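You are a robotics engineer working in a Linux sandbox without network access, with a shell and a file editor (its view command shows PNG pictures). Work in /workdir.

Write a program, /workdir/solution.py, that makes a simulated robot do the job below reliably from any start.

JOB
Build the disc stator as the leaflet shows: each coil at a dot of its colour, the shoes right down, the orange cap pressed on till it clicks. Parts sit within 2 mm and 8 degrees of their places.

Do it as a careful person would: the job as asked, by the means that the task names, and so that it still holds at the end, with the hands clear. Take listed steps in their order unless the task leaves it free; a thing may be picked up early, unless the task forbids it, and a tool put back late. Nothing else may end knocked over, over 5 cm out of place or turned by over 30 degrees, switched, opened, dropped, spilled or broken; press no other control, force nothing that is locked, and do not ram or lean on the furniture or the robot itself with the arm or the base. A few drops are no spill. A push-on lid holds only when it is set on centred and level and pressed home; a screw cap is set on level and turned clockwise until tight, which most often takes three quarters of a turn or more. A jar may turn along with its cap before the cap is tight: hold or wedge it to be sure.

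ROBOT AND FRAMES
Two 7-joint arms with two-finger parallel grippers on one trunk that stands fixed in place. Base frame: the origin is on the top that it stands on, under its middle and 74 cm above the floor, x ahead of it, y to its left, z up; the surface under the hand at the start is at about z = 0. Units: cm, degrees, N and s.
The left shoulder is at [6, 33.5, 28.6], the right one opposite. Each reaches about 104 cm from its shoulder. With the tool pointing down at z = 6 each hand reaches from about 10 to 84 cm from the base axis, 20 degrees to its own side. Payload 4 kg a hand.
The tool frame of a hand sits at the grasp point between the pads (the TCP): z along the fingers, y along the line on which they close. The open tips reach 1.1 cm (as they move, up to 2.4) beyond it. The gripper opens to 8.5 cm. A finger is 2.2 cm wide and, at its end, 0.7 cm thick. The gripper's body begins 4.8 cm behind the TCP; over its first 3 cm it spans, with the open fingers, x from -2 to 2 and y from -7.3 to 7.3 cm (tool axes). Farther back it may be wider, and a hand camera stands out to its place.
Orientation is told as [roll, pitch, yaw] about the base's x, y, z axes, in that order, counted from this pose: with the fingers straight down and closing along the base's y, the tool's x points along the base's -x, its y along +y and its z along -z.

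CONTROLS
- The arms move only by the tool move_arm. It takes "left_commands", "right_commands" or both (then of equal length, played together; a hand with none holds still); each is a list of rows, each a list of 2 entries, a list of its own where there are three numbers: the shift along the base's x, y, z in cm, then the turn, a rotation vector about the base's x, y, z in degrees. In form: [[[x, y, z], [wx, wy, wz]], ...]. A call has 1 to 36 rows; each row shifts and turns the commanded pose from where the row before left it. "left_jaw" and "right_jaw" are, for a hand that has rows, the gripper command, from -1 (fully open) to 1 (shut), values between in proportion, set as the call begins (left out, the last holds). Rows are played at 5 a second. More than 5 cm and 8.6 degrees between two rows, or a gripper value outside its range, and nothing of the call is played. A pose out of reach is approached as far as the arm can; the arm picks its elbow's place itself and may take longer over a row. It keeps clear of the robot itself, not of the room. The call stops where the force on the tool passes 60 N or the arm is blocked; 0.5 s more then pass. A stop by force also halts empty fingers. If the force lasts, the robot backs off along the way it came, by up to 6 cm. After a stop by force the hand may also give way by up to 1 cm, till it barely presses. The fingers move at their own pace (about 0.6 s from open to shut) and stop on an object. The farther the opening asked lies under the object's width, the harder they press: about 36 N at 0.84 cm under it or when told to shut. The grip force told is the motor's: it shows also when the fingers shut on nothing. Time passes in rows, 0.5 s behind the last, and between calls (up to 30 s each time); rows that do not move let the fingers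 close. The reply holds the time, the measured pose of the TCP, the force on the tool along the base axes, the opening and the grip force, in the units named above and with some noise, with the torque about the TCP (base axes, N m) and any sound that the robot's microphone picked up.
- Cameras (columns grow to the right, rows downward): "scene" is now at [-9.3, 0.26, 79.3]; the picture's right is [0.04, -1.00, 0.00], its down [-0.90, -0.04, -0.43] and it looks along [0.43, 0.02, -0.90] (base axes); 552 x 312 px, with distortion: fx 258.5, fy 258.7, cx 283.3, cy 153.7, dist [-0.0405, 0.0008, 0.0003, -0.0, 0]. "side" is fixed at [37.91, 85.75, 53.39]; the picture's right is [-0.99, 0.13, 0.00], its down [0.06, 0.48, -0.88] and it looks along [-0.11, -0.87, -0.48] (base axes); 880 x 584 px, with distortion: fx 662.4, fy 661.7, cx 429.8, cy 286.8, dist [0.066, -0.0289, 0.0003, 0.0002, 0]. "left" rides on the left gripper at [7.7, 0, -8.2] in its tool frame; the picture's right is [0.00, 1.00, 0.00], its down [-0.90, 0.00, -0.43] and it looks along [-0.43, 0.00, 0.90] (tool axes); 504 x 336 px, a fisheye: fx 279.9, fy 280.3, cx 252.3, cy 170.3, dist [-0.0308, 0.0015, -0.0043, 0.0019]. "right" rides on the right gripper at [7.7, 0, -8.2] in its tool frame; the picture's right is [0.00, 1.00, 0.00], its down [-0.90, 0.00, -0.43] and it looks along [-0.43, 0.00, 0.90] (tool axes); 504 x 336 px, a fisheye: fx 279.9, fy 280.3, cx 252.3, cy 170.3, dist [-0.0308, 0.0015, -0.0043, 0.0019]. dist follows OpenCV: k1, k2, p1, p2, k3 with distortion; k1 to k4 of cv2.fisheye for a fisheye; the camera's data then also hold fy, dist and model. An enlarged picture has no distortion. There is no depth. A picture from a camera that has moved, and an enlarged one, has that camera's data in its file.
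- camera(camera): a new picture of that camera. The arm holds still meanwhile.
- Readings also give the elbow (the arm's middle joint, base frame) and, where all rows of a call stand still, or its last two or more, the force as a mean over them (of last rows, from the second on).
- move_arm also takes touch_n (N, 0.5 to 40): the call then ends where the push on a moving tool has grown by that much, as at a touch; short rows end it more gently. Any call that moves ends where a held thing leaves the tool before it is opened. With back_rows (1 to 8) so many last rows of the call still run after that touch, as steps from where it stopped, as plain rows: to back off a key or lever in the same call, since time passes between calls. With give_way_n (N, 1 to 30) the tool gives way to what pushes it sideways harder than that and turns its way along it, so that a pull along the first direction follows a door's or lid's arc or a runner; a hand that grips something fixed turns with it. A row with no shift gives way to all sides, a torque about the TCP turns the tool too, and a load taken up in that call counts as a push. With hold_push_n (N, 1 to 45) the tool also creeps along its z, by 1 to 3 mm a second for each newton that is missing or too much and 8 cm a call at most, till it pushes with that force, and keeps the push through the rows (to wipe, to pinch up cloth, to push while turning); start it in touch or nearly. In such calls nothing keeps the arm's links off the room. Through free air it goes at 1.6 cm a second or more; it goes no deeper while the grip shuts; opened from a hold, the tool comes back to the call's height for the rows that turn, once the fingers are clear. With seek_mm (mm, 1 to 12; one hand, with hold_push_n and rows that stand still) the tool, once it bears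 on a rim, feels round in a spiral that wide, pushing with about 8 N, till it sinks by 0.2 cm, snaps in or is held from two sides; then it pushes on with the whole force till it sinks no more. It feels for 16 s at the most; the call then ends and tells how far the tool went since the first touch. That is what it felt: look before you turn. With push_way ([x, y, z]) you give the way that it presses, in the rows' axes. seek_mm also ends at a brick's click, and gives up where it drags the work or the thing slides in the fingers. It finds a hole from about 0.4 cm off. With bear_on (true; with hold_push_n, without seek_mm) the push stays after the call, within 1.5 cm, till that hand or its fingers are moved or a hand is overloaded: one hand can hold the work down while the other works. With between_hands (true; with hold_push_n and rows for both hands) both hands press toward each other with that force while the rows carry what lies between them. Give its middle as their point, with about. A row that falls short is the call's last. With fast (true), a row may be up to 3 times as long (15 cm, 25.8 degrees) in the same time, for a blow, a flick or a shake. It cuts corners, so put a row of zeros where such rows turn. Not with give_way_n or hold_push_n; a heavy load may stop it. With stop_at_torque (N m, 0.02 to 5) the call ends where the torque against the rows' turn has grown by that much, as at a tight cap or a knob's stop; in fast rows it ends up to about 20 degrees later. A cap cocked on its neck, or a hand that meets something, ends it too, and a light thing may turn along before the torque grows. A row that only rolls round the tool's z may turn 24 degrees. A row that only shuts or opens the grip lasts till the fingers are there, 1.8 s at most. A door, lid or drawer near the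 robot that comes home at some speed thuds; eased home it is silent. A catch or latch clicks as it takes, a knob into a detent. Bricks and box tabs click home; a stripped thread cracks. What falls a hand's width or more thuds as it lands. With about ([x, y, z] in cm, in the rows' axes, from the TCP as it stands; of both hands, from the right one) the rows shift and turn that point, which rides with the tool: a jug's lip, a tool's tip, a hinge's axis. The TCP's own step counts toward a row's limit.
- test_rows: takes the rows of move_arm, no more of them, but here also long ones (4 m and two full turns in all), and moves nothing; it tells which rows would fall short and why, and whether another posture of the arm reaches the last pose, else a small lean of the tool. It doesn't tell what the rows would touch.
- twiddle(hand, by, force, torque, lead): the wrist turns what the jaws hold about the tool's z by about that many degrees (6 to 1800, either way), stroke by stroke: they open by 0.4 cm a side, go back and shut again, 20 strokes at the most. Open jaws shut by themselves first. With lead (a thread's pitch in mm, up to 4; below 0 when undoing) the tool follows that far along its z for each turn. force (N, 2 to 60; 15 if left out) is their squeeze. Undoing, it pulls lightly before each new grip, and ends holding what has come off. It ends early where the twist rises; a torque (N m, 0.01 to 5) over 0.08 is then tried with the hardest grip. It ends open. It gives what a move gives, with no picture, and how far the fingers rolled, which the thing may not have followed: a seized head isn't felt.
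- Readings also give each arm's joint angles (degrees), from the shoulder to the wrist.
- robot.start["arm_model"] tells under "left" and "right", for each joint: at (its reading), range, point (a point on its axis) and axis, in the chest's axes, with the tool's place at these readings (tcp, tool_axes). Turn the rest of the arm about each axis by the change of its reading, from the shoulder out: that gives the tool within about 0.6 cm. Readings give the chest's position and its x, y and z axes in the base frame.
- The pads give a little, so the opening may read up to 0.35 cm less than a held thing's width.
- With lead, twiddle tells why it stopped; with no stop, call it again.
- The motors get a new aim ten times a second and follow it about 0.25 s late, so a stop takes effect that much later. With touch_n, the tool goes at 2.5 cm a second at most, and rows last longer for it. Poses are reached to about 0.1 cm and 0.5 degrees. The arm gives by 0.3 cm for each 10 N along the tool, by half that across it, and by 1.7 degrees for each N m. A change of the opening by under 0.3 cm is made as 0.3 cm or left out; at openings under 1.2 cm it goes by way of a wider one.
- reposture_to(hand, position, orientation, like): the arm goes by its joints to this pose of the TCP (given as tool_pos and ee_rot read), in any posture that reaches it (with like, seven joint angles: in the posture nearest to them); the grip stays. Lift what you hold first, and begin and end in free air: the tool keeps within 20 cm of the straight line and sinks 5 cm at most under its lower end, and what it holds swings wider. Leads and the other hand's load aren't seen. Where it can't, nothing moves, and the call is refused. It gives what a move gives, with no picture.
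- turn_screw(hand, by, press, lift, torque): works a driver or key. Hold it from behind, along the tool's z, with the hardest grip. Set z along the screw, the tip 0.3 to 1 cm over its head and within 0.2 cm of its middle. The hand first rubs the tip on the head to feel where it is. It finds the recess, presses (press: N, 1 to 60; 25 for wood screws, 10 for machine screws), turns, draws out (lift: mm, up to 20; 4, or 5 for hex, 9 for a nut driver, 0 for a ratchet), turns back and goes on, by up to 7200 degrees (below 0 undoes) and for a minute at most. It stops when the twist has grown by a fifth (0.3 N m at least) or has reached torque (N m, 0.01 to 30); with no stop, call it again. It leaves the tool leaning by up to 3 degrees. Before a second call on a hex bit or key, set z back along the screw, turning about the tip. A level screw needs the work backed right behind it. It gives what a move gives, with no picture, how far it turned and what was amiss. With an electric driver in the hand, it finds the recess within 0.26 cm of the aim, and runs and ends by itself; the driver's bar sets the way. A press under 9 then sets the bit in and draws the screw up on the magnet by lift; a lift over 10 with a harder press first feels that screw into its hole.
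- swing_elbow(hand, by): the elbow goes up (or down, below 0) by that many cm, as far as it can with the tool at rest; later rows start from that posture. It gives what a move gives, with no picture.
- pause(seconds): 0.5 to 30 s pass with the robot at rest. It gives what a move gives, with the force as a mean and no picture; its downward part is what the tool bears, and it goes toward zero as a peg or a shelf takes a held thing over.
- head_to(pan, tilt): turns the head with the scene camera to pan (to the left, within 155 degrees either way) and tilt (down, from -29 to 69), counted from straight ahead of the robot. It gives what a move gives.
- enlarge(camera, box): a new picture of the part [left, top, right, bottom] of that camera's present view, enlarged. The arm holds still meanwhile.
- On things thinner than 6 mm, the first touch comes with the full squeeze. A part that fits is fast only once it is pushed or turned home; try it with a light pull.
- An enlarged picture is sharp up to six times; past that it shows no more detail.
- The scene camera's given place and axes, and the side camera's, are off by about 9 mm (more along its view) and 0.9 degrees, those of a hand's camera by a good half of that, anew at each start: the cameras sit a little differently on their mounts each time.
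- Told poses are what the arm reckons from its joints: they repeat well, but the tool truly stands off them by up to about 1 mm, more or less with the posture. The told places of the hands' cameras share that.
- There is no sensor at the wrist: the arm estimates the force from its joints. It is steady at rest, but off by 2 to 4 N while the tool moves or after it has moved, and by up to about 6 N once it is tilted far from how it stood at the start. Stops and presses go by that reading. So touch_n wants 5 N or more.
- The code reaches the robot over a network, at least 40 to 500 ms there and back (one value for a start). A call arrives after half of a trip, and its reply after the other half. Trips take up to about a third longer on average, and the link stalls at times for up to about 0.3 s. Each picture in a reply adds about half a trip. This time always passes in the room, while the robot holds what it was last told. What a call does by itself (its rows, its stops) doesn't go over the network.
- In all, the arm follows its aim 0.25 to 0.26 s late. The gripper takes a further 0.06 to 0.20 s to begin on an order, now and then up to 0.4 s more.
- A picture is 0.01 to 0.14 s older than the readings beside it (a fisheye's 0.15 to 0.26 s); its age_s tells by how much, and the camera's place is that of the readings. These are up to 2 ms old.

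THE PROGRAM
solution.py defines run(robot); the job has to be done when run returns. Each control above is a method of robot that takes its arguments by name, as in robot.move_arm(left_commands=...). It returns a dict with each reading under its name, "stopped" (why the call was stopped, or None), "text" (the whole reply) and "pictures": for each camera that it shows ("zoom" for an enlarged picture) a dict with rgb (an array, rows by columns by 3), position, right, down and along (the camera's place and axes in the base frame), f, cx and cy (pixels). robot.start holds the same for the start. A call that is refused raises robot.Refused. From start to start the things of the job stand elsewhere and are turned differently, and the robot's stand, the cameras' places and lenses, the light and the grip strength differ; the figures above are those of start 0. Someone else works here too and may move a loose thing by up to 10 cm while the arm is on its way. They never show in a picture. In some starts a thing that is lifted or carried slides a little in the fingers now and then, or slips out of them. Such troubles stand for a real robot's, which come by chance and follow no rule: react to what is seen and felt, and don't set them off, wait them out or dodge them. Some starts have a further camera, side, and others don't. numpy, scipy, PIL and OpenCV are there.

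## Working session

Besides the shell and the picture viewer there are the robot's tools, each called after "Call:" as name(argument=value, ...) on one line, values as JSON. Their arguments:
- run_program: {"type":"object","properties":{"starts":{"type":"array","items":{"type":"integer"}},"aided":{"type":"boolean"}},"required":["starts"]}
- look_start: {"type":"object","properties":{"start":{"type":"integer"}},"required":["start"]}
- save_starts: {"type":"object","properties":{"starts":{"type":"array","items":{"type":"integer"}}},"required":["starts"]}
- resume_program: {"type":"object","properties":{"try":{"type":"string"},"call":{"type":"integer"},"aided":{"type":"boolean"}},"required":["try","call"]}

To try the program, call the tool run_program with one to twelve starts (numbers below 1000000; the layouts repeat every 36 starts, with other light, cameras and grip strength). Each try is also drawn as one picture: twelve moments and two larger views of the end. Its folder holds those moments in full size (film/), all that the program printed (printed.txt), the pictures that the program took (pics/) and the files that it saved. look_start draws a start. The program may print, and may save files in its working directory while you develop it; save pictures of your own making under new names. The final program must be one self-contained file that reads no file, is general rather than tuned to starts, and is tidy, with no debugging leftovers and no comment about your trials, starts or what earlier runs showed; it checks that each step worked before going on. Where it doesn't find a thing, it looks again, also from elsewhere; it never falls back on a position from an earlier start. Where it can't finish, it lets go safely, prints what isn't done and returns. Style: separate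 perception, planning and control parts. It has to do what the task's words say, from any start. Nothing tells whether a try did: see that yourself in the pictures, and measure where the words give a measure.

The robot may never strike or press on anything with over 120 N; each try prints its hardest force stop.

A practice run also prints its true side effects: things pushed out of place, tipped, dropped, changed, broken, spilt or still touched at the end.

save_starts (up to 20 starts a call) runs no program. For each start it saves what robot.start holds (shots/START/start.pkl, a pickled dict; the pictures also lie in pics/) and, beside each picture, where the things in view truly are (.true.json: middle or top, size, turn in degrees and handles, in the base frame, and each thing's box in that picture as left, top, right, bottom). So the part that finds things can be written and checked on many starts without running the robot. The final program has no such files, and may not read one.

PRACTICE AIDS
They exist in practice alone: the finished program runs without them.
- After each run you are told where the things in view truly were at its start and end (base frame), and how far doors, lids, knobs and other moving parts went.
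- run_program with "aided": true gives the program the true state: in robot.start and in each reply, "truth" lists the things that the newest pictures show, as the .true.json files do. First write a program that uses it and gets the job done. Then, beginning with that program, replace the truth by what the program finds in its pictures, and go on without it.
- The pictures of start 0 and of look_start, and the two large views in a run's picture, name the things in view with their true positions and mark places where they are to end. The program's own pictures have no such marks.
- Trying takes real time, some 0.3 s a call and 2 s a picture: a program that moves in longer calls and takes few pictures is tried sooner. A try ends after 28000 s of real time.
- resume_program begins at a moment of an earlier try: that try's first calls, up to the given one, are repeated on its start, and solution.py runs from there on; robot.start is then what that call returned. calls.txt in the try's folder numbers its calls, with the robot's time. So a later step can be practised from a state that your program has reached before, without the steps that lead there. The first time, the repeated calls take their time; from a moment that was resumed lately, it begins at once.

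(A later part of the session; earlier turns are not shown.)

```bash
cd /workdir && cat src/s4*
```

```text
# =============================================================================
# Planning: reach and clearance
# =============================================================================

JOINT_MARGIN = 4.0
FINGER_PLAY = 1.4       # how much wider than a part the fingers open to take it
TIGHT_PLAY = 0.55       # the same where there is little room
STEEPEST = 56           # the farthest that the tool leans
STAND_OFF = 4.0         # how far short of a grasp the hand takes its last look


class Linkage:
    """The kinematics of one arm, for many poses at a time."""

    def __init__(self, model, chest):
        self.limits = np.array(model["range"], float)
        self.axes = unit(np.array(model["axis"], float))
        self.points = np.vstack([model["point"], model["tcp"]]) + chest
        points, rotations = self.frames(-np.array([model["at"]]))
        self.points = points[0]
        self.axes = np.round([rotations[0, k] @ self.axes[k] for k in range(7)])
        self.flange = np.round(rotations[0, 6] @ np.transpose(model["tool_axes"]))
        self.signs = self.axes.sum(1)
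        self.upper, self.fore, self.hand = np.diff(self.points[1::2, 2])
        self.shoulder = np.array([*self.points[0, :2], self.points[1, 2]])

    def frames(self, joints):
        """The places of the joints and the tool, and the rotations of the links."""
        points, rotations = [np.tile(self.points[0], (len(joints), 1))], [np.eye(3)]
        for k in range(7):
            rotations.append(rotations[-1] @ turn(self.axes[k], joints[:, k]))
            points.append(points[-1] + rotations[-1] @ (self.points[k + 1] - self.points[k]))
        return np.stack(points, 1), np.stack(rotations[1:], 1)

    def wrists(self, poses):
        return poses[..., :3, 3] - self.hand * poses[..., :3, 2]

    def solve(self, poses):
        """The joint angles with the elbow up, and how far they keep from their limits."""
        wrists, joints = self.wrists(poses), np.zeros((len(poses), 7))
        aim = wrists - self.shoulder
        for _ in range(4):
            span = ((aim ** 2).sum(1) - self.upper ** 2 - self.fore ** 2) / (2 * self.upper * self.fore)
            elbow = np.arccos(np.clip(span, -1, 1))
            lift = np.arctan2(np.hypot(aim[:, 0], aim[:, 1]), aim[:, 2])
            lift -= np.arctan2(self.fore * np.sin(elbow), self.upper + self.fore * np.cos(elbow))
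            joints[:, [0, 1, 3]] = np.degrees([np.arctan2(aim[:, 1], aim[:, 0]), lift, elbow]).T
            joints[:, [0, 1, 3]] *= self.signs[[0, 1, 3]]
            points, rotations = self.frames(joints)
            miss = wrists - points[:, 5]
            aim = aim + np.clip(miss, -3, 3)
        rest = np.swapaxes(rotations[:, 3], 1, 2) @ poses[:, :3, :3] @ self.flange.T
        joints[:, 4:] = self.signs[4:] * np.degrees([
            np.arctan2(rest[:, 1, 2], rest[:, 0, 2]), np.arccos(np.clip(rest[:, 2, 2], -1, 1)),
            np.arctan2(rest[:, 2, 1], -rest[:, 2, 0])]).T
        margin = np.minimum(joints - self.limits[:, 0], self.limits[:, 1] - joints)
        margin[:, 3] = np.minimum(margin[:, 3], joints[:, 3] - 15)
        margin[:, 5] = np.minimum(margin[:, 5], joints[:, 5] - 10)
        return joints, np.where(np.linalg.norm(miss, axis=1) < 0.3, margin.min(1), -90)

    def swing(self, start, goal, rolls):
        """Poses from start to goal that go round the arm's base; rolls are the last joint's angles."""
        ends, share = np.array([start, goal]), np.linspace(0, 1, 30)
        out = (self.wrists(ends) - self.shoulder)[:, :2]
        bearings = np.degrees(np.arctan2(out[:, 1], out[:, 0]))
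        own = turn(Z, -bearings) @ ends[:, :3, :3] @ turn(Z, -self.signs[6] * np.asarray(rolls))
        bearing, radius, roll, height = (np.interp(share, (0, 1), v) for v in (
            bearings, np.linalg.norm(out, axis=1), rolls, ends[:, 2, 3]))
        rotations = turn(Z, bearing) @ spin(share[:, None] * spin_of(own[1] @ own[0].T)) @ own[0]
        rotations = rotations @ turn(Z, self.signs[6] * roll)
        positions = self.shoulder + turn(Z, bearing)[:, :, 0] * radius[:, None] + self.hand * rotations[:, :, 2]
        positions[:, 2] = height
        return make_pose(positions, rotations)


@dataclass
class Block:
    """An obstacle: a box about its pose, with its upright edges rounded."""
    pose: np.ndarray
    half: tuple
    rounding: float = 0.0
    berth: float = 0.0

    def __post_init__(self):
        self.size = np.linalg.norm(self.half) + self.berth

    def gaps(self, points):
        out = np.abs((points - self.pose[:3, 3]) @ self.pose[:3, :3]) - self.half
        level = out[..., :2] + self.rounding
        level = np.linalg.norm(np.maximum(level, 0), axis=-1) + np.minimum(level.max(-1), 0) - self.rounding
        outside = np.hypot(np.maximum(level, 0), np.maximum(out[..., 2], 0))
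        return outside + np.minimum(np.maximum(level, out[..., 2]), 0) - self.berth


def column(foot, head, radius, berth=1.5):
    foot, head = np.array(foot, float), np.array(head, float)
    rotation = Rotation.align_vectors([head - foot], [Z])[0].as_matrix()
    return Block(make_pose((foot + head) / 2, rotation), (radius, radius, np.linalg.norm(head - foot) / 2),
                 radius, berth)


def blocks_of(thing):
    if thing.shape is LEAFLET:
        return [Block(thing.pose @ flat_pose(0, 0, -6), (*LEAFLET.half, 6), berth=1.5)]
    blocks = []
    for prism in thing.shape.prisms:
        centre = prism.outline.mean(0)
        frame = flat_pose(0, 0, 0, np.degrees(np.arctan2(*centre[::-1])) if np.linalg.norm(centre) > 2 else 0)
        outline = placed(prism.outline, inverse(frame))
        half = np.ptp(outline, axis=0) / 2
        rounding = 0 if len(outline) == 4 else half.min() * (1 if np.isclose(*half) else 0.6)
        middle = flat_pose(*(outline.min(0) + half), (prism.top + prism.bottom) / 2)
        blocks.append(Block(thing.pose @ frame @ middle, (*(half + thing.doubt), (prism.top - prism.bottom) / 2),
                            rounding + thing.doubt))
    return blocks


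HEAD_MOUNT = [column((0, 0, 0), (0, 0, 5.5), 5.3), column((0, 0, 0), (-9, 0, 75), 2.3),
              Block(flat_pose(2.0, 0, 9.5), (5.3, 2.5, 2.3), berth=1.5)]


def load_balls(load):
    """Balls that cover a held thing, whose pose is given in the tool's frame."""
    corners = carry(load.pose, load.shape.corners)
    return np.column_stack([corners, np.zeros(len(corners))])[::max(1, len(corners) // 30) | 1]


class Space:
    """Where one arm may go among the given things."""

    def __init__(self, linkages, hand, things, shunned=()):
        self.linkage, self.shunned = linkages[hand], shunned
        self.trunk = HEAD_MOUNT + [column(arm.shoulder * (1, 1, 0), arm.shoulder + 6 * Z, 5.0)
                                   for arm in linkages.values()]
        self.trunk += [column(arm.shoulder, arm.shoulder + 45 * Z, 9.0) for name, arm in linkages.items()
                       if name != hand]
        self.blocks = self.trunk + [block for thing in things for block in blocks_of(thing)]

    def gaps(self, poses, balls, blocks=None):
        """How clear the balls keep in each pose, up to 4 cm: of the given blocks, or of the table and all."""
        centres = carry(poses, balls[:, :3])
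        gaps = centres[..., 2] - balls[:, 3] + (4 if blocks else 0)
        for block in blocks or self.blocks:
            near = np.linalg.norm(centres - block.pose[:3, 3], axis=-1) - balls[:, 3] < block.size + 4
            if near.any():
                gaps[near] = np.minimum(gaps[near], block.gaps(centres[near]) - balls[np.nonzero(near)[1], 3])
        return np.minimum(gaps.min(-1), 4)

    def costs(self, poses, balls, least=0.03, back=0.0):
        """How awkward each pose is, with the way back from it along the tool; infinite if it can't be."""
        costs = np.zeros(len(poses))
        for failed in self.shunned:
            near = np.linalg.norm(poses[:, :3, 3] - failed[:3, 3], axis=1) < 7
            costs += near * (10 + 40 * (np.linalg.norm(spin_of(poses[:, :3, :3] @ failed[:3, :3].T), axis=1) < 25))
        for pose in [poses] + [poses @ flat_pose(0, 0, -back * share) for share in (0.4, 1) if back]:
            margins = self.linkage.solve(pose)[1]
            costs[margins < JOINT_MARGIN] = np.inf
            open_ = np.isfinite(costs)
            gaps = self.gaps(pose[open_], balls)
            costs[open_] += np.where(gaps < least, np.inf, 0.5 * np.maximum(0, 20 - margins[open_]))
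            costs[open_] += 2 * np.maximum(0, 3 - self.gaps(pose[open_], balls, self.trunk))
        return costs

    def raised(self, way, balls, least, floor):
        """A way, lifted just as far as it takes to keep clear and above a floor; None if lifting does not help."""
        lifts = np.array([0, 0.7, 1.5, 2.5, 4, 6, 9, 13, 18, 24, 31])
        tried = shifted(way[:, None], lifts[:, None] * Z)
        free = self.gaps(tried.reshape(-1, 4, 4), balls).reshape(len(way), -1) > least
        if not free.any(1).all():
            return None
        needs = np.maximum(lifts[free.argmax(1)], floor - way[:, 2, 3])
        apart = np.linalg.norm(way[:, None, :2, 3] - way[:, :2, 3], axis=2)
        return shifted(way, np.outer((needs - np.maximum(apart - 2.5, 0)).max(1), Z))

    def route(self, start, roll, goal, balls, below=()):
        """A short and low way for the tool, as poses, that passes little over the things below; None if none is free."""
        direct = self.linkage.swing(start, goal, (roll, self.linkage.solve(goal[None])[0][0, 6]))
        tight = min(0.3, self.gaps(np.array([start, goal]), balls).min() - 0.1)
        arch = np.minimum(1, 1.6 * np.sin(np.linspace(0, np.pi, len(direct))))
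        aside = turn(Z, np.arange(0, 360, 45)) @ X

        def through(bulge, least, floor):
            way = self.raised(shifted(direct, np.outer(arch, bulge)), balls, least, floor)
            if way is None:
                return None
            poses = np.concatenate([straight(start, way[0], 4), way, straight(way[-1], goal, 4)])
            joints, margins = self.linkage.solve(poses[4:])
            smooth = margins[3:].min() > 0 and np.abs(np.diff(joints, axis=0)).max() < 60
            return poses if smooth and self.gaps(poses, balls).min() > tight - 0.1 else None

        def cost(poses):
            over = sum(np.linalg.norm(poses[:, :2, 3] - thing.middle[:2], axis=1) < thing.shape.radius + 2
                       for thing in below)
            return np.linalg.norm(np.diff(poses[:, :3, 3], axis=0), axis=1) @ (1 + 0.15 * poses[:, 2, 3] + 4 * over)[1:]

        groups = [[0 * Z], [*5 * aside, *12 * aside], 22 * aside]
        if below:
            groups[:2] = [groups[0] + groups[1]]
        for least, floor, bulges in itertools.product((1.2, tight), (0, 20, 36), groups):
            ways = [way for way in (through(bulge, least, floor) for bulge in bulges) if way is not None]
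            if ways:
                return min(ways, key=cost)
        return None

    def viewpoint(self, point, away, like, balls):
        """A pose from which the hand's camera sees a point from about above, turned nearly as like is."""
        leans = [np.eye(3)] + [turn(turn(Z, way) @ Y, lean) for lean in (12, 24, 36, 48) for way in range(0, 360, 30)]
        rotations = (np.array(leans)[:, None] @ turn(Z, np.arange(0, 360, 20)) @ TOOL_DOWN).reshape(-1, 3, 3)
        rotations = np.concatenate([like[None, :3, :3], rotations])
        sight = turn(Y, -12) @ Z
        poses = make_pose(point - rotations @ (CAMERA + away * sight), rotations)
        line = [(*(CAMERA + length * sight), -0.7) for length in np.arange(3, away - 6, 2.0)]
        costs = self.costs(poses, np.vstack([balls, line]), least=1.0)
        costs += np.degrees(np.arccos(np.clip(-(rotations @ sight)[:, 2], -1, 1)))
        costs += 0.15 * np.linalg.norm(spin_of(rotations @ like[:3, :3].T), axis=1)
        return poses[costs.argmin()] if np.isfinite(costs.min()) else None


def straight(start, goal, count):
    """Poses along the straight way from start to goal, without the start."""
    share = np.arange(1, count + 1)[:, None] / count
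    rotations = spin(share * spin_of(goal[:3, :3] @ start[:3, :3].T)) @ start[:3, :3]
    return make_pose(start[:3, 3] + share * (goal[:3, 3] - start[:3, 3]), rotations)


# =============================================================================
# Planning: grasps
# =============================================================================

@dataclass
class Plan:
    """Take a thing with a hand in a pose, and bring it to a goal: its seat, or a better place to lie."""
    hand: str
    grasp: np.ndarray
    width: float
    play: float
    goal: np.ndarray
    cost: float
    seats: bool


def taking_costs(space, grasps, width):
    """What each grasp costs, and how much wider than the thing the fingers can open for it."""
    roomy = space.costs(grasps, hand_balls(width + FINGER_PLAY), back=STAND_OFF)
    costs, narrow = roomy.copy(), np.isinf(roomy)
    costs[narrow] = 25 + space.costs(grasps[narrow], hand_balls(width + TIGHT_PLAY), least=-0.05, back=STAND_OFF)
    return costs, np.where(narrow, TIGHT_PLAY, FINGER_PLAY)


def fitting_grasps(thing):
    """Grasps from straight above that leave room for the fingers in the stator: poses and width."""
    shape = thing.shape
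    width = 2 * shape.grip.outline[:, 0].max()
    yaws = (90, 270) if shape.period == 360 else np.arange(0, 360, 15)
    grips = make_pose(Z * (shape.pinch + finger_reach(width)), turn(Z, yaws) @ TOOL_DOWN)
    return thing.pose @ grips, width


def leaning_grasps(thing):
    """All grasps across a thing, however it lies, as groups of: poses, width, costs."""
    shape, tilt = thing.shape, tilt_of(thing.pose)
    prism = shape.grip if tilt < 40 else shape.widest
    centre = carry(thing.pose, Z[None] * (prism.top + prism.bottom) / 2)[0]
    floor = carry(thing.pose, shape.corners)[:, 2].min()
    centre[2] = max(centre[2], floor + 0.55)
    ways = turn(Z, np.arange(0, 180, 15))[:, :, 0] @ thing.pose[:3, :3].T
    if 8 < tilt < 172:
        ways = np.vstack([ways[np.abs(ways[:, 2]) < 0.25], unit(np.cross(thing.pose[:3, 2], Z))])
    lows = floor + np.array((shape.pinch, 0.5) if tilt < 8 else (0.2, 0.7, 1.2))
    for way in ways:
        own_way = way @ thing.pose[:3, :3]
        across = prism.outline @ own_way[:2]
        width = np.ptp(across)
        middle = centre + way * (across.max() + across.min()) / 2
        poses, costs = [], []
        for side, lean, room in itertools.product((1, -1), range(-STEEPEST, STEEPEST + 1, 7), middle[2] - lows):
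            closing = side * unit(way * (1, 1, 0))
            rotation = turn(closing, lean) @ np.transpose([np.cross(closing, -Z), closing, -Z])
            sine, cosine = np.sin(np.radians(abs(lean))), np.cos(np.radians(lean))
            inward = min(HALF_FINGER, 0.55 * max(room, 0.3) / max(sine, 0.01))
            depth = min(1.1, (room - inward * sine) / cosine)
            if depth > -0.2:
                tip = middle + rotation @ ((HALF_FINGER - inward) * np.sign(rotation[2, 0]), 0, depth)
                poses.append(make_pose(tip - finger_reach(width) * rotation[:, 2], rotation))
                costs.append(0.4 * abs(lean) + 20 * max(0, 0.6 - min(depth, inward)))
        skew = abs(own_way[1]) * (1.3 - abs(own_way[1])) if shape.period == 360 else 0
        if poses and width + FINGER_PLAY < 8.5:
            yield np.array(poses), width, np.array(costs) + 30 * skew + 60 * abs(way[2])


def plan_fitting(space, hand, thing, seats):
    """The best way to take an upright thing straight to one of its seats, or None."""
    if not thing.upright:
        return None
    grasps, width = fitting_grasps(thing)
    taking, plays = taking_costs(space, grasps, width)
    rolls = space.linkage.solve(grasps)[0][:, 6]
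    plans = []
    for seat in seats if np.isfinite(taking).any() else ():
        setting = seat @ inverse(thing.pose) @ grasps
        joints, margins = space.linkage.solve(setting)
        costs = taking + space.costs(shifted(setting, 6 * Z), hand_balls(width)) + 1.5 * np.maximum(0, 20 - margins)
        costs += 0.02 * np.abs(joints[:, 6] - rolls)
        costs += 0.5 * (distance(seat, thing.pose) - min(distance(other, thing.pose) for other in seats))
        costs[margins < JOINT_MARGIN] = np.inf
        best = costs.argmin()
        if costs[best] < np.inf:
            plans.append(Plan(hand, grasps[best], width, plays[best], seat, costs[best], True))
    return min(plans, key=lambda plan: plan.cost, default=None)


def righted(thing, grasp):
    """The most upright rotation in which a grasp can set a thing down; the tool's lean and its tilt then."""
    back = -grasp[:3, 2] @ thing.pose[:3, :3]
    rotation = turn(X, 180) if thing.shape.reversible and back[2] < 0 else np.eye(3)
    back = rotation @ back
    lean = np.degrees(np.arccos(np.clip(back[2], -1, 1)))
    if lean > STEEPEST + 1:
        return spin(unit(np.cross(back, Z)) * (lean - STEEPEST)) @ rotation, STEEPEST, lean - STEEPEST
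    return rotation, lean, 0.0


def plan_laying(space, thing, grasp, width, spots, spot_costs):
    """The best pose on one of the spots in which a grasp can set a thing down, upright if possible, and its cost."""
    rotations = turn(Z, np.arange(0, 360, 20)) @ righted(thing, grasp)[0]
    goals = np.concatenate([thing.shape.lying(rotations, *spot[:2]) for spot in spots])
    setting = goals @ inverse(thing.pose) @ grasp
    costs = np.repeat(spot_costs, len(rotations))
    costs += space.costs(setting, hand_balls(width + FINGER_PLAY), least=0.1, back=STAND_OFF)
    costs += 0.02 * np.abs(space.linkage.solve(setting)[0] - space.linkage.solve(grasp[None])[0])[:, 6]
    return goals[costs.argmin()], costs.min()


def plan_shifting(space, hand, thing, spots, spot_costs):
    """The best way to take a thing, however it lies, and set it down on one of the spots."""
    options = []
    for grasps, width, costs in leaning_grasps(thing):
        taking, plays = taking_costs(space, grasps, width)
        for k in np.flatnonzero(taking < np.inf):
            _, lean, tilt = righted(thing, grasps[k])
            options.append((costs[k] + taking[k] + 0.3 * lean + (40 + 2 * tilt) * (tilt > 0), grasps[k], width, plays[k]))
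    best = None
    for cost, grasp, width, play in sorted(options, key=lambda option: option[0])[:150]:
        if best and best.cost <= cost + spot_costs.min() + 1:
            break
        goal, laying = plan_laying(space, thing, grasp, width, spots, spot_costs)
        if cost + laying < (best.cost if best else np.inf):
            best = Plan(hand, grasp, width, play, goal, cost + laying, False)
    return best
```

```bash
cd /workdir && cat src/s5* src/s6*
```

```text
# =============================================================================
# Control
# =============================================================================

PARKING_HEIGHT = 41.0
HIGH_ROAD = 38.0        # above everything on the bench
TOUCH = 7.0


class Setback(Exception):
    """A step that did not work, and may be tried anew."""


class Failure(Exception):
    """The job cannot be finished."""


class Dropped(Setback):
    def __init__(self, thing):
        super().__init__(f"the {thing.shape.name} slipped out of the fingers")
        self.thing = thing


def jaw_for(opening):
    return float(np.clip(1 - opening / 4.25, -1, 1))


def rows_along(start, poses, step, swivel=8.0):
    """Rows for move_arm that lead from start through the poses, at an even pace."""
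    poses = np.concatenate([start[None], poses])
    turns = spin_of(poses[1:, :3, :3] @ np.swapaxes(poses[:-1, :3, :3], 1, 2))
    shifts = np.diff(poses[:, :3, 3], axis=0)
    lengths = np.maximum(np.linalg.norm(shifts, axis=1) / step, np.linalg.norm(turns, axis=1) / swivel)
    marks = np.concatenate([[0], np.cumsum(lengths + 1e-6)])
    at = np.linspace(0, marks[-1], max(1, int(np.ceil(marks[-1] - 0.01))) + 1)
    k = np.clip(np.searchsorted(marks, at) - 1, 0, len(lengths) - 1)
    share = ((at - marks[k]) / np.diff(marks)[k])[:, None]
    positions, rotations = poses[k, :3, 3] + share * shifts[k], spin(share * turns[k]) @ poses[k, :3, :3]
    return np.stack([np.diff(positions, axis=0), spin_of(rotations[1:] @ np.swapaxes(rotations[:-1], 1, 2))], 1)


class Body:
    """The robot's controls, told in poses and views."""

    def __init__(self, robot):
        self.robot, self.reading = robot, dict(robot.start)
        chest = np.array(robot.start["chest position"])
        self.linkages = {hand: Linkage(robot.start["arm_model"][hand], chest) for hand in HANDS}
        self.mounts = {}        # how each hand's camera sits off its told place
        self.tints = {camera: tint_of(picture) for camera, picture in robot.start["pictures"].items()}
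        self.hand_pictures = {hand: (self.tool(hand), robot.start["pictures"][hand]) for hand in HANDS}

    def call(self, control, **arguments):
        try:
            reply = getattr(self.robot, control)(**arguments)
        except self.robot.Refused as refusal:
            raise Setback(f"{control} was refused: {refusal}") from refusal
        self.reading.update(reply)
        return reply

    def tool(self, hand):
        rotation = Rotation.from_euler("xyz", self.reading[f"{hand}_ee_rot"], degrees=True).as_matrix()
        return make_pose(self.reading[f"{hand}_tool_pos"], rotation @ TOOL_DOWN)

    def joints(self, hand):
        return np.array(self.reading[f"{hand}_joint angles"])

    def opening(self, hand):
        return self.reading[f"{hand}_opening"]

    def play(self, hand, rows, opening=None, **options):
        """Plays rows, and tells why they stopped, if they did."""
        if opening is not None:
            options[f"{hand}_jaw"] = jaw_for(opening)
        for part in np.array_split(rows, -(-len(rows) // 36)):
            stopped = self.call("move_arm", **{f"{hand}_commands": part.tolist()}, **options)["stopped"]
            if stopped:
                return stopped
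        return None

    def follow(self, hand, poses, step=4.0, settle=0, **options):
        rows = rows_along(self.tool(hand), np.reshape(poses, (-1, 4, 4)), step)
        return self.play(hand, np.concatenate([rows, np.zeros((settle, 2, 3))]), **options)

    def stay(self, hand, rows=1, **options):
        return self.play(hand, np.zeros((rows, 2, 3)), **options)

    def reposture(self, hand, pose):
        angles = Rotation.from_matrix(pose[:3, :3] @ TOOL_DOWN).as_euler("xyz", degrees=True)
        like = self.linkages[hand].solve(pose[None])[0][0]
        self.call("reposture_to", hand=hand, position=pose[:3, 3].tolist(), orientation=angles.tolist(),
                  like=like.tolist())

    def at(self, hand, pose, within=0.6):
        tool = self.tool(hand)
        return np.linalg.norm(tool[:3, 3] - pose[:3, 3]) < within and angle_between(tool, pose) < 5 * within

    def picture(self, camera, box=None):
        if box is None:
            return self.call("camera", camera=camera)["pictures"][camera]
        return self.call("enlarge", camera=camera, box=[int(v) for v in box])["pictures"]["zoom"]

    def hand_view(self, hand, points=None, margin=0.0):
        """What a hand's camera sees, enlarged to the given points and a margin round them."""
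        tool, box = self.tool(hand), None
        correction = tool @ self.mounts.get(hand, np.eye(4)) @ inverse(tool)
        if points is not None:
            first_tool, first_picture = self.hand_pictures[hand]
            whole = View(first_picture, self.tints[hand], correction @ tool @ inverse(first_tool))
            pixels = whole.project(points)
            half = max(45, np.ptp(pixels, axis=0).max() / 2 + margin * whole.scale(points.mean(0)))
            half = np.minimum(half, whole.size / 2)
            centre = np.clip((pixels.min(0) + pixels.max(0)) / 2, half, whole.size - half)
            box = [*(centre - half), *(centre + half)]
        return View(self.picture(hand, box), self.tints[hand], correction, tool, fingers(tool, self.opening(hand)))


class Mover:
    """Moves one arm at a time over the bench, while the other is parked."""

    def __init__(self, body, bench):
        self.body, self.bench = body, bench
        self.hand = None        # the arm that is out
        self.load = None        # what it holds, in the tool's frame
        self.grip = 0.0         # the opening at which it took that
        self.shunned = {hand: [] for hand in HANDS}     # poses that did not work out

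    @property
    def tool(self):
        return self.body.tool(self.hand)

    def space(self, hand, but=()):
        things = [thing for thing in self.bench.obstacles() if thing not in but]
        return Space(self.body.linkages, hand, things, self.shunned[hand])

    def give_up(self, pose, why):
        self.shunned[self.hand].append(pose)
        raise Setback(why)

    def poised(self, hand, bearing, radius, roll):
        """A pose high above the bench, with the fingers down and the last joint near an angle."""
        linkage = self.body.linkages[hand]
        position = linkage.shoulder * (1, 1, 0) + turn(Z, bearing) @ (radius, 0, PARKING_HEIGHT)
        yaw = bearing + 180 - linkage.signs[6] * np.clip(roll, -140, 140)
        return make_pose(position, turn(Z, yaw) @ TOOL_DOWN)

    def parking_pose(self, hand):
        return self.poised(hand, 95 if hand == "left" else -95, 30, self.body.joints(hand)[6])

    def unfold(self):
        """Parks both arms from the start, with their elbows up."""
        for hand in HANDS:
            tool = self.body.tool(hand)
            self.body.follow(hand, shifted(tool, Z * max(0, PARKING_HEIGHT - tool[2, 3])))
        for hand in HANDS:
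            self.body.reposture(hand, self.parking_pose(hand))

    def park(self):
        if self.hand:
            self.travel(self.parking_pose(self.hand))
        self.hand = None

    def use(self, hand):
        if hand != self.hand:
            self.park()
            self.hand = hand

    def travel(self, goal, opening=None):
        """Brings the tool to a pose, round whatever is in the way; if need be by way of a fresh posture."""
        if opening is not None and abs(opening - self.body.opening(self.hand)) < 0.3:
            opening = None
        if not self.drive(goal, opening):
            if not self.drive(self.high_over(self.tool)):
                self.lift(max(0, HIGH_ROAD - self.tool[2, 3]), 4.0)
            self.body.reposture(self.hand, self.high_over(goal))
            self.check_load()
            if not self.drive(goal, opening):
                self.give_up(goal, "the arm did not reach its pose")

    def high_over(self, pose):
        """An easy pose high up, toward a given one."""
        linkage = self.body.linkages[self.hand]
        out = (pose[:3, 3] - linkage.shoulder) * (1, 1, 0)
        bearing = np.clip(np.degrees(np.arctan2(out[1], out[0])), *((-60, 95) if self.hand == "left" else (-95, 60)))
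        return self.poised(self.hand, bearing, 38, linkage.solve(pose[None])[0][0, 6])

    def drive(self, goal, opening=None):
        """Follows a free way to a pose, and tells whether it got there."""
        body, hand = self.body, self.hand
        balls = hand_balls(max(body.opening(hand), opening or 0))
        if self.load:
            balls = np.vstack([balls, load_balls(self.load)])
        below = [thing for thing in (self.bench.yoke, self.bench.tray) if thing and self.load]
        route = self.space(hand).route(self.tool, body.joints(hand)[6], goal, balls, below)
        if route is None:
            return False
        body.follow(hand, route, step=3.5 if self.load else 4.8, settle=1, opening=opening)
        self.check_load()
        return body.at(hand, goal)

    def slide(self, goal, step=2.5, opening=None):
        """A short straight move through free air."""
        self.body.follow(self.hand, goal, step=step, settle=1, opening=opening)
        self.check_load()
        if not self.body.at(self.hand, goal):
            self.give_up(goal, "the arm did not reach its pose")

    def feel(self, *legs):
        """Moves through legs of (pose, step), and tells whether it touched something on the way."""
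        starts = [self.tool] + [pose for pose, _ in legs]
        rows = np.concatenate([rows_along(start, pose[None], step) for start, (pose, step) in zip(starts, legs)])
        touched = self.body.play(self.hand, rows, touch_n=TOUCH)
        self.check_load()
        return touched is not None

    def back_off(self, length):
        self.body.follow(self.hand, self.tool @ flat_pose(0, 0, -length), step=1.5)

    def lift(self, height, step=1.5):
        self.body.follow(self.hand, shifted(self.tool, height * Z), step=step)
        self.check_load()

    def take(self, thing, grasp, width, play):
        """Goes down round a thing from the stand-off, and shuts the fingers on it."""
        if self.feel((grasp @ flat_pose(0, 0, -2.6), 0.45), (grasp, 0.45)):
            self.back_off(STAND_OFF)
            self.give_up(grasp, f"the fingers met something on the way to the {thing.shape.name}")
        self.body.stay(self.hand, opening=max(0, width - 1.5))
        if not -0.55 < self.body.opening(self.hand) - width < 0.3:
            self.let_go(width + play)
            self.back_off(STAND_OFF)
            raise Setback(f"the fingers did not shut on the {thing.shape.name}")
        pose = inverse(self.tool) @ thing.pose
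        off_centre = (inverse(grasp) @ thing.pose)[1, 3] - pose[1, 3]
        self.load, self.grip = Thing(thing.shape, shifted(pose, off_centre * Y)), self.body.opening(self.hand)

    def press(self, force):
        """Pushes along the tool with a force, and tells whether something clicked."""
        self.body.stay(self.hand, 5, hold_push_n=force)
        self.check_load()
        return "click" in self.body.reading["text"]

    def wiggle(self):
        """Feels round for the way in, with a light push."""
        self.body.stay(self.hand, 3, hold_push_n=10, seek_mm=2)
        self.check_load()

    def check_load(self):
        if self.load and self.body.opening(self.hand) < self.grip - 0.9:
            lost, self.load = Thing(self.load.shape, self.tool @ self.load.pose), None
            raise Dropped(lost)

    def let_go(self, opening):
        self.body.stay(self.hand, opening=opening)
        self.load = None


# =============================================================================
# What is known of the bench
# =============================================================================

WORK_RADIUS = 58.0
SEAT_HEIGHTS = {DISC: PLATE_TOP, **dict.fromkeys(COILS.values(), 1.7), SHOE: 2.8, RING: 2.8, CAP: 4.1}


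class Bench:
    def __init__(self):
        self.nest = self.yoke = self.leaflet = self.tray = None
        self.dots = None        # the colour at each tooth
        self.loose = []         # parts that lie about
        self.built = []         # parts in the stator, in the yoke's frame
        self.vacated = []       # places where parts have lain
        self.lost = []          # parts that were last seen or held here
        self.refuted = []       # sightings that a close look did not bear out

    def fixtures(self):
        return [thing for thing in (self.nest, self.yoke, self.leaflet, self.tray) if thing]

    def stator(self):
        return [Thing(part.shape, self.yoke.pose @ part.pose) for part in self.built]

    def obstacles(self):
        return self.fixtures() + self.stator() + self.loose

    def missing(self, shape):
        return NEEDED[shape] - sum(part.shape is shape for part in self.built)

    def known(self, shapes):
        return [thing for thing in self.loose if thing.shape in shapes]

    def note(self, things, doubt):
        """Takes in sightings; each replaces what was thought to lie there, and the weakest of too many is dropped."""
        for thing in distinct(things):
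            if any(old.shape is thing.shape and distance(old.middle, thing.middle) < 1.5 for old in self.refuted):
                continue
            rivals = [old for old in self.loose if np.linalg.norm(old.middle - thing.middle) < 2.2]
            if all(old.doubt >= doubt if old.shape is thing.shape else old.score < thing.score for old in rivals):
                self.loose = [old for old in self.loose if old not in rivals]
                pose = thing.levelled(self.floors(thing.shape, thing.middle))
                self.loose.append(Thing(thing.shape, pose, thing.score, doubt))
            if len(self.known([thing.shape])) > self.missing(thing.shape):
                self.loose.remove(min(self.known([thing.shape]), key=lambda thing: thing.score))

    def refute(self, thing):
        self.loose.remove(thing)
        self.refuted.append(thing)

    def on_stator(self, point):
        return distance(point, self.yoke.pose) < 7.5

    def seat_near(self, thing):
        """The open seat that a part lies in or right above, if there is one."""
        pose = inverse(self.yoke.pose) @ thing.pose
        return next((seat for seat in self.seats(thing.shape) if distance(seat, pose) < 0.4 and tilt_of(pose) < 10
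                     and (not thing.shape.period or abs(wrap(yaw_of(pose) - yaw_of(seat))) < 8)), None)

    def seats(self, shape):
        """The poses that are still open to a part, in the yoke's frame."""
        lift = flat_pose(0, 0, SEAT_HEIGHTS[shape])
        if shape.period < 360:
            return [lift @ flat_pose(0, 0, 0, 60 * k) for k in range(6)]
        taken = [part.pose for part in self.built if part.shape is shape]
        return [lift @ slot for slot, colour in zip(SLOTS, self.dots) if shape in (SHOE, COILS[colour])
                and all(distance(slot, pose) > 1 for pose in taken)]

    def floors(self, shape, point):
        """The heights on which a part near a point may rest."""
        def outside(thing):
            return (np.abs(carry(inverse(thing.pose), point[None])[0, :2]) - thing.shape.half).max()

        if self.on_stator(point):
            top = POST_TOP if shape.period < 360 else TOOTH_TOP + 0.7 * (self.missing(SHOE) < 6)
            return sorted({SEAT_HEIGHTS[shape], TOOTH_TOP, top})
        if outside(self.nest) < 1:
            return 0.0, NEST.height
        if self.tray and outside(self.tray) < -1.2:
            return (TRAY_FLOOR, TRAY_TOP) if shape is SHOE else (TRAY_TOP,)
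        if self.tray and outside(self.tray) < 1:
            return 0.0, TRAY_FLOOR
        return (0.0,)

    def spots(self):
        """Places that are surely on the table, as they lie between the things on it."""
        places = [*self.vacated, *(thing.middle for thing in self.fixtures() + self.loose if thing.score > 0.6)]
        centre = self.yoke.pose[:3, 3]
        spots = {tuple(np.round((centre + share * (place - centre))[:2] / 2) * 2)
                 for place in places for share in (0.45, 0.6, 0.8, 1.0)}
        return np.array([(*spot, 0.0) for spot in sorted(spots)])
```

```bash
cd /workdir && cat src/s7*
```

```text
# =============================================================================
# Looking
# =============================================================================

PLAUSIBLE = 0.34        # the least score at which a sighting is taken in


class Scout:
    """Takes pictures and keeps the bench up to date with them."""

    def __init__(self, body, bench, mover):
        self.body, self.bench, self.mover = body, bench, mover

    def use(self, hand):
        """Brings an arm out, with its camera calibrated."""
        self.mover.use(hand)
        if hand not in self.body.mounts:
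            self.calibrate()

    def overview(self, pan, tilt):
        self.body.call("head_to", pan=float(pan), tilt=float(tilt))
        return self.body.picture("scene")

    def find_fixtures(self):
        """Finds the nest, the leaflet and the tray with the head's camera."""
        bench = self.bench
        for pan, tilt in ((0, 55), (40, 55), (-40, 55), (0, 40), (80, 60), (-80, 60)):
            view = View(self.overview(pan, tilt), self.body.tints["scene"])
            centre = view.on_level(view.size * (0.5, 0.65), 0)
            nests = [nest for nest in sightings(view, NEST, centre, 50) if nest.score > 0.6]
            if nests:
                break
        else:
            raise Failure("the nest with the yoke was not found")
        bench.nest = Thing(NEST, nests[0].levelled([0]))
        bench.yoke = Thing(YOKE, bench.nest.pose)
        bench.leaflet = find_leaflet(view, bench.nest)
        self.find_tray(view, bench.nest.middle, 42, 0.5)

    def find_tray(self, view, centre, radius, doubt):
        bench = self.bench
        for tray in sightings(view, TRAY, centre, radius, [bench.leaflet]):
            least = bench.tray.score - 0.2 * bench.tray.doubt if bench.tray else 0.4
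            if tray.score > least and distance(tray.pose, bench.nest.pose) > 12:
                bench.tray = Thing(TRAY, tray.levelled([0]), tray.score, doubt)

    def survey(self, shapes, pan=0):
        """Looks over the bench for loose parts, in enlarged pictures of the head's camera."""
        bench, centre = self.bench, self.bench.nest.middle
        self.mover.park()
        picture = self.overview(0.5 * np.degrees(np.arctan2(centre[1], centre[0])) + pan, 55)
        tint = self.body.tints["scene"]
        nests = [nest for nest in matches(View(picture, tint), NEST, centre, 5) if nest.score > 0.5]
        correction = make_pose((centre - nests[0].middle) * (1, 1, 0) if nests else (0, 0, 0))
        whole, cover = View(picture, tint, correction), [bench.leaflet, Thing(COVER, bench.yoke.pose)]
        found = sightings(whole, DISC, centre, 45, cover)[:1] if DISC in shapes else []
        cover += found
        places = centre + grid(WORK_RADIUS, 4)
        for box in tiles(whole.project(places[whole.clear(places, cover)]), whole.size):
            view = View(self.body.picture("scene", box), tint, correction)
            corners = view.on_level(view.size * np.array([(0, 0), (0, 1), (1, 0), (1, 1)]), 0)
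            middle = corners.mean(0)
            radius = min(40, np.linalg.norm(corners - middle, axis=1).max())
            for shape in shapes:
                if shape is not DISC:
                    found += sightings(view, shape, middle, radius, cover, 8 if shape is SHOE else 3,
                                       shape.rests if shape is SHOE or bench.built else None)
        bench.note([thing for thing in found
                    if thing.score > PLAUSIBLE and distance(thing.middle, centre) < WORK_RADIUS], 0.6)

    def viewpoint(self, hand, point, away, like=None, but=()):
        like = self.body.tool(hand) if like is None else like
        return self.mover.space(hand, but).viewpoint(point, away, like, hand_balls(8.5))

    def look_at(self, point, away, like=None, opening=None, hands=HANDS):
        """Brings a hand's camera over a point, if it can with the arm that is out, or the first one named."""
        first = hands[0] if len(hands) == 1 else self.mover.hand
        for hand in sorted(hands, key=lambda hand: (hand != first, distance(self.body.linkages[hand].shoulder, point))):
            for length in (away, away + 8):
                pose = self.viewpoint(hand, point, length, like)
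                if pose is not None:
                    if hand != self.mover.hand:
                        self.use(hand)
                    return self.mover.travel(pose, opening)
        raise Setback("a place is out of the hand cameras' reach")

    def scan(self, shapes, point, twist=0, radius=14):
        """Looks for parts on the table round a point with a hand's camera, turned by twist from how it stands."""
        bench = self.bench
        like = make_pose(rotation=turn(Z, twist)) @ self.mover.tool if twist and self.mover.hand else None
        self.look_at(point * (1, 1, 0), 27, like, 8.5)
        view = self.body.hand_view(self.mover.hand, point[None] * (1, 1, 0), radius + 2)
        if SHOE in shapes and (not bench.tray or bench.tray.doubt > 0.1):
            self.find_tray(view, point, radius, 0.1)
        cover = [bench.leaflet, Thing(COVER, bench.yoke.pose)]
        for shape in shapes:
            found = sightings(view, shape, point, radius, cover, 9 if shape is SHOE else 4, shape.rests)
            if twist and len(bench.known([shape])) < bench.missing(shape):
                found += sightings(view, shape, point, radius, cover, 3, shape.leanings, PROPPED)
            bench.note([thing for thing in found if thing.score > PLAUSIBLE], 0.3)

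    def scan_stator(self, shapes, twist=0):
        """Looks for parts that lie on the stator but are not built in."""
        bench, centre = self.bench, self.bench.yoke.middle
        like = make_pose(rotation=turn(Z, twist)) @ self.mover.tool if self.mover.hand else None
        self.look_at(centre, 24, like, 8.5)
        view = self.body.hand_view(self.mover.hand, centre[None], 11)
        for shape in shapes:
            places, reach = ([centre], 9) if shape is DISC else (blobs(view, shape, centre, 10, (), 9, 3.0), 2)
            places = [place for place in places
                      if all(part.shape is not shape or distance(part.middle, place) > 1 for part in bench.stator())]
            found = sum((self.identify(view, shape, place, reach)[:1] for place in places[:3]), [])
            bench.note([thing for thing in found if thing.score > PLAUSIBLE], 0.3)

    def identify(self, view, shape, point, reach):
        """Ways in which a loose part may lie near a point, the best first."""
        bench, found = self.bench, []
        floors, stator = bench.floors(shape, point), bench.stator()
        for rests, slack in ((shape.rests, LOOSE if bench.on_stator(point) else RESTING), (shape.leanings, PROPPED)):
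            found += [thing for thing in matches(view, shape, point, reach, stator, floors, rests, slack)
                      if all(np.linalg.norm(part.middle - thing.middle) > 1 for part in stator if part.shape is shape)]
            if any(thing.score > 0.55 for thing in found):
                break
        return sorted(found, key=credit, reverse=True)

    def look_for(self, thing):
        """Looks for a part near where it was last seen or held."""
        bench, shapes = self.bench, [thing.shape]
        before = [known.middle for known in bench.known(shapes)]
        for twist in (0, 120):
            if distance(thing.middle, bench.yoke.pose) < 14:
                self.scan_stator(shapes, twist)
            self.scan(shapes, thing.middle, twist)
            if any(known.score > 0.45 and all(distance(known.middle, old) > 2 for old in before)
                   for known in bench.known(shapes)):
                return

    def search(self, shapes):
        """Looks farther and farther afield till a part of one of these shapes is known."""
        bench = self.bench

        def round_about(centre, reach, twist=0):
            places = centre + grid(reach, 17)
            places = places[np.argsort(np.linalg.norm(places - centre, axis=1))]
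            return [partial(self.scan, shapes, place, twist) for place in places]

        looks = round_about(bench.tray.middle, 26) if SHOE in shapes and bench.tray else []
        looks += [partial(self.survey, shapes, pan) for pan in (0, 35, -35)]
        looks += [partial(self.scan_stator, shapes), *round_about(bench.yoke.middle, 52), bench.refuted.clear]
        looks += [partial(self.scan_stator, shapes, 120), *round_about(bench.yoke.middle + (8, 8, 0), 52, 90)]
        for look in looks:
            if bench.known(shapes):
                return
            with contextlib.suppress(Setback):
                look()
        if not bench.known(shapes):
            raise Failure(f"no {' or '.join(shape.name for shape in shapes)} was found")

    def calibrate(self):
        """Measures the yoke from several sides, and with it how the hand's camera is mounted."""
        body, bench, hand = self.body, self.bench, self.mover.hand
        linkage, centre = body.linkages[hand], bench.yoke.middle
        out = centre - linkage.shoulder
        bearing = np.degrees(np.arctan2(out[1], out[0])) + 180
        way = -linkage.signs[6] * np.sign(body.joints(hand)[6])
        views, yokes = [], []
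        for yaw, away, aside in ((130, 24, (0, 0)), (45, 17, (-4, 3)), (-45, 23, (-3, -4)), (-130, 16, (0, 0))):
            like = make_pose(rotation=turn(Z, bearing + way * yaw) @ TOOL_DOWN)
            self.look_at(centre - like[:3, :2] @ aside, away, like, 8.5, [hand])
            view = body.hand_view(hand, carry(bench.yoke.pose, YOKE.corners), 1 if views else 3)
            found = matches(view, YOKE, centre, 2 if views else 4, bench.stator(), slack=LOOSE)
            if found and found[0].score > 0.4:
                views.append(view)
                yokes.append(found[0])
                centre = found[0].middle
        if len(views) < 3:
            raise Setback("the yoke could not be measured")
        mount, pose, _ = calibrate(views, yokes, bench.stator())
        body.mounts[hand] = mount
        if bench.dots is None:
            shift = (pose[:3, 3] - bench.nest.pose[:3, 3]) * (1, 1, 0)
            for thing in bench.obstacles():
                thing.pose = shifted(thing.pose, shift)
            bench.yoke.pose = pose
            for view in views:
                view.pose = view.tool @ mount @ inverse(view.tool) @ view.told
            bench.dots = dot_colours(views, bench.yoke)

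    def inspect(self, thing, like=None, hands=HANDS):
        """Looks closely at a loose part and its neighbours: the view, and the ways in which it may lie."""
        bench, shape = self.bench, thing.shape
        self.look_at(thing.middle, 15 + 1.5 * shape.radius, like, hands=hands)
        view = self.body.hand_view(self.mover.hand, thing.middle[None], shape.radius + 6)
        found = self.identify(view, shape, thing.middle, 2.5)
        if not found or found[0].score < PLAUSIBLE:
            bench.refute(thing)
            bench.lost += [thing] * (thing.score > 0.5)
            raise Setback(f"the {shape.name} is not where it was")
        thing.pose, thing.score, thing.doubt = found[0].levelled(bench.floors(shape, found[0].middle)), found[0].score, 0
        for other in bench.loose:
            if other.doubt and distance(other.middle, thing.middle) < 7.5 and view.shows(other.middle, 30):
                seen = matches(view, other.shape, other.middle, 1.5, floors=bench.floors(other.shape, other.middle)[:1])
                if seen and seen[0].score > 0.5:
                    other.pose, other.doubt = seen[0].levelled(bench.floors(other.shape, other.middle)), 0.1
        return view, [option for option in found[:8] if credit(option) > 0.4 * credit(found[0])]

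    def confirm(self, thing, first, options):
        """Settles a part's pose with a second view."""
        bench, shape = self.bench, thing.shape
        view = self.body.hand_view(self.mover.hand, thing.middle[None], shape.radius + 3)

        def best_of(things):
            views, stator = [first, view], bench.stator()
            return max((judged(views, fit(views, option, PROPPED, stator, reach=0.4), stator) for option in things),
                       key=credit)

        best = best_of(options)
        if best.score < 0.5:
            best = best_of([best, *self.identify(view, shape, thing.middle, 2)[:6]])
        if best.score < 0.28:
            raise Setback(f"the {shape.name} does not lie as it seemed to")
        thing.pose, thing.score = best.levelled(bench.floors(shape, best.middle)), best.score

    def measure_load(self, points=np.zeros((0, 3))):
        """Measures how the held part sits in the fingers, in a picture that shows the points too."""
        mover, tool = self.mover, self.mover.tool
        part = Thing(mover.load.shape, tool @ mover.load.pose)
        view = self.body.hand_view(mover.hand, np.vstack([points, carry(part.pose, part.shape.corners)]), 0.8)
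        part = refit(view, part, (0.3, 0.05, 0.15, 0.7, 3, 1.5), (), tool[:3, :3])
        if part.score > 0.3:
            mover.load = Thing(part.shape, inverse(tool) @ part.pose, part.score)
        return view, part

    def measure_yoke(self, view, others=()):
        """Brings the yoke's pose up to date, as it can turn and shift a little in its nest."""
        bench = self.bench
        yoke = fit([view], bench.yoke, (0.2, 0.2, 0.1, 0.15, 0.15, 1.5), [*others, *bench.stator()], reach=0.3)
        if yoke.score > 0.25:
            bench.yoke.pose = flat_pose(*yoke.pose[:3, 3], yaw_of(yoke.pose))

    def measure_hover(self, seat):
        """Measures the held part and the yoke under it in one picture."""
        yoke = self.bench.yoke
        rim = carry(yoke.pose, YOKE.corners)
        near = np.linalg.norm(rim - (yoke.pose @ seat)[:3, 3], axis=1) < 9
        view, part = self.measure_load(rim[near & ((rim - yoke.middle) @ self.mover.tool[:3, 0] > -2)])
        self.measure_yoke(view, [part])

    def measure_seated(self, shape, seat):
        """A part as it shows at its seat, from where the hand is."""
        bench = self.bench
        view = self.body.hand_view(self.mover.hand, carry(bench.yoke.pose, YOKE.corners), 0.5)
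        self.measure_yoke(view, [Thing(shape, bench.yoke.pose @ seat)])
        others = [bench.yoke, *bench.stator()]
        tries = [Thing(shape, shifted(bench.yoke.pose @ seat, height * Z)) for height in (0, 0.6, 1.2, 2.0)]
        found = [judged([view], fit([view], thing, (0.15, 0.15, 0.5, 2, 2, 3), others), others) for thing in tries]
        return max(found, key=lambda thing: thing.score)
```

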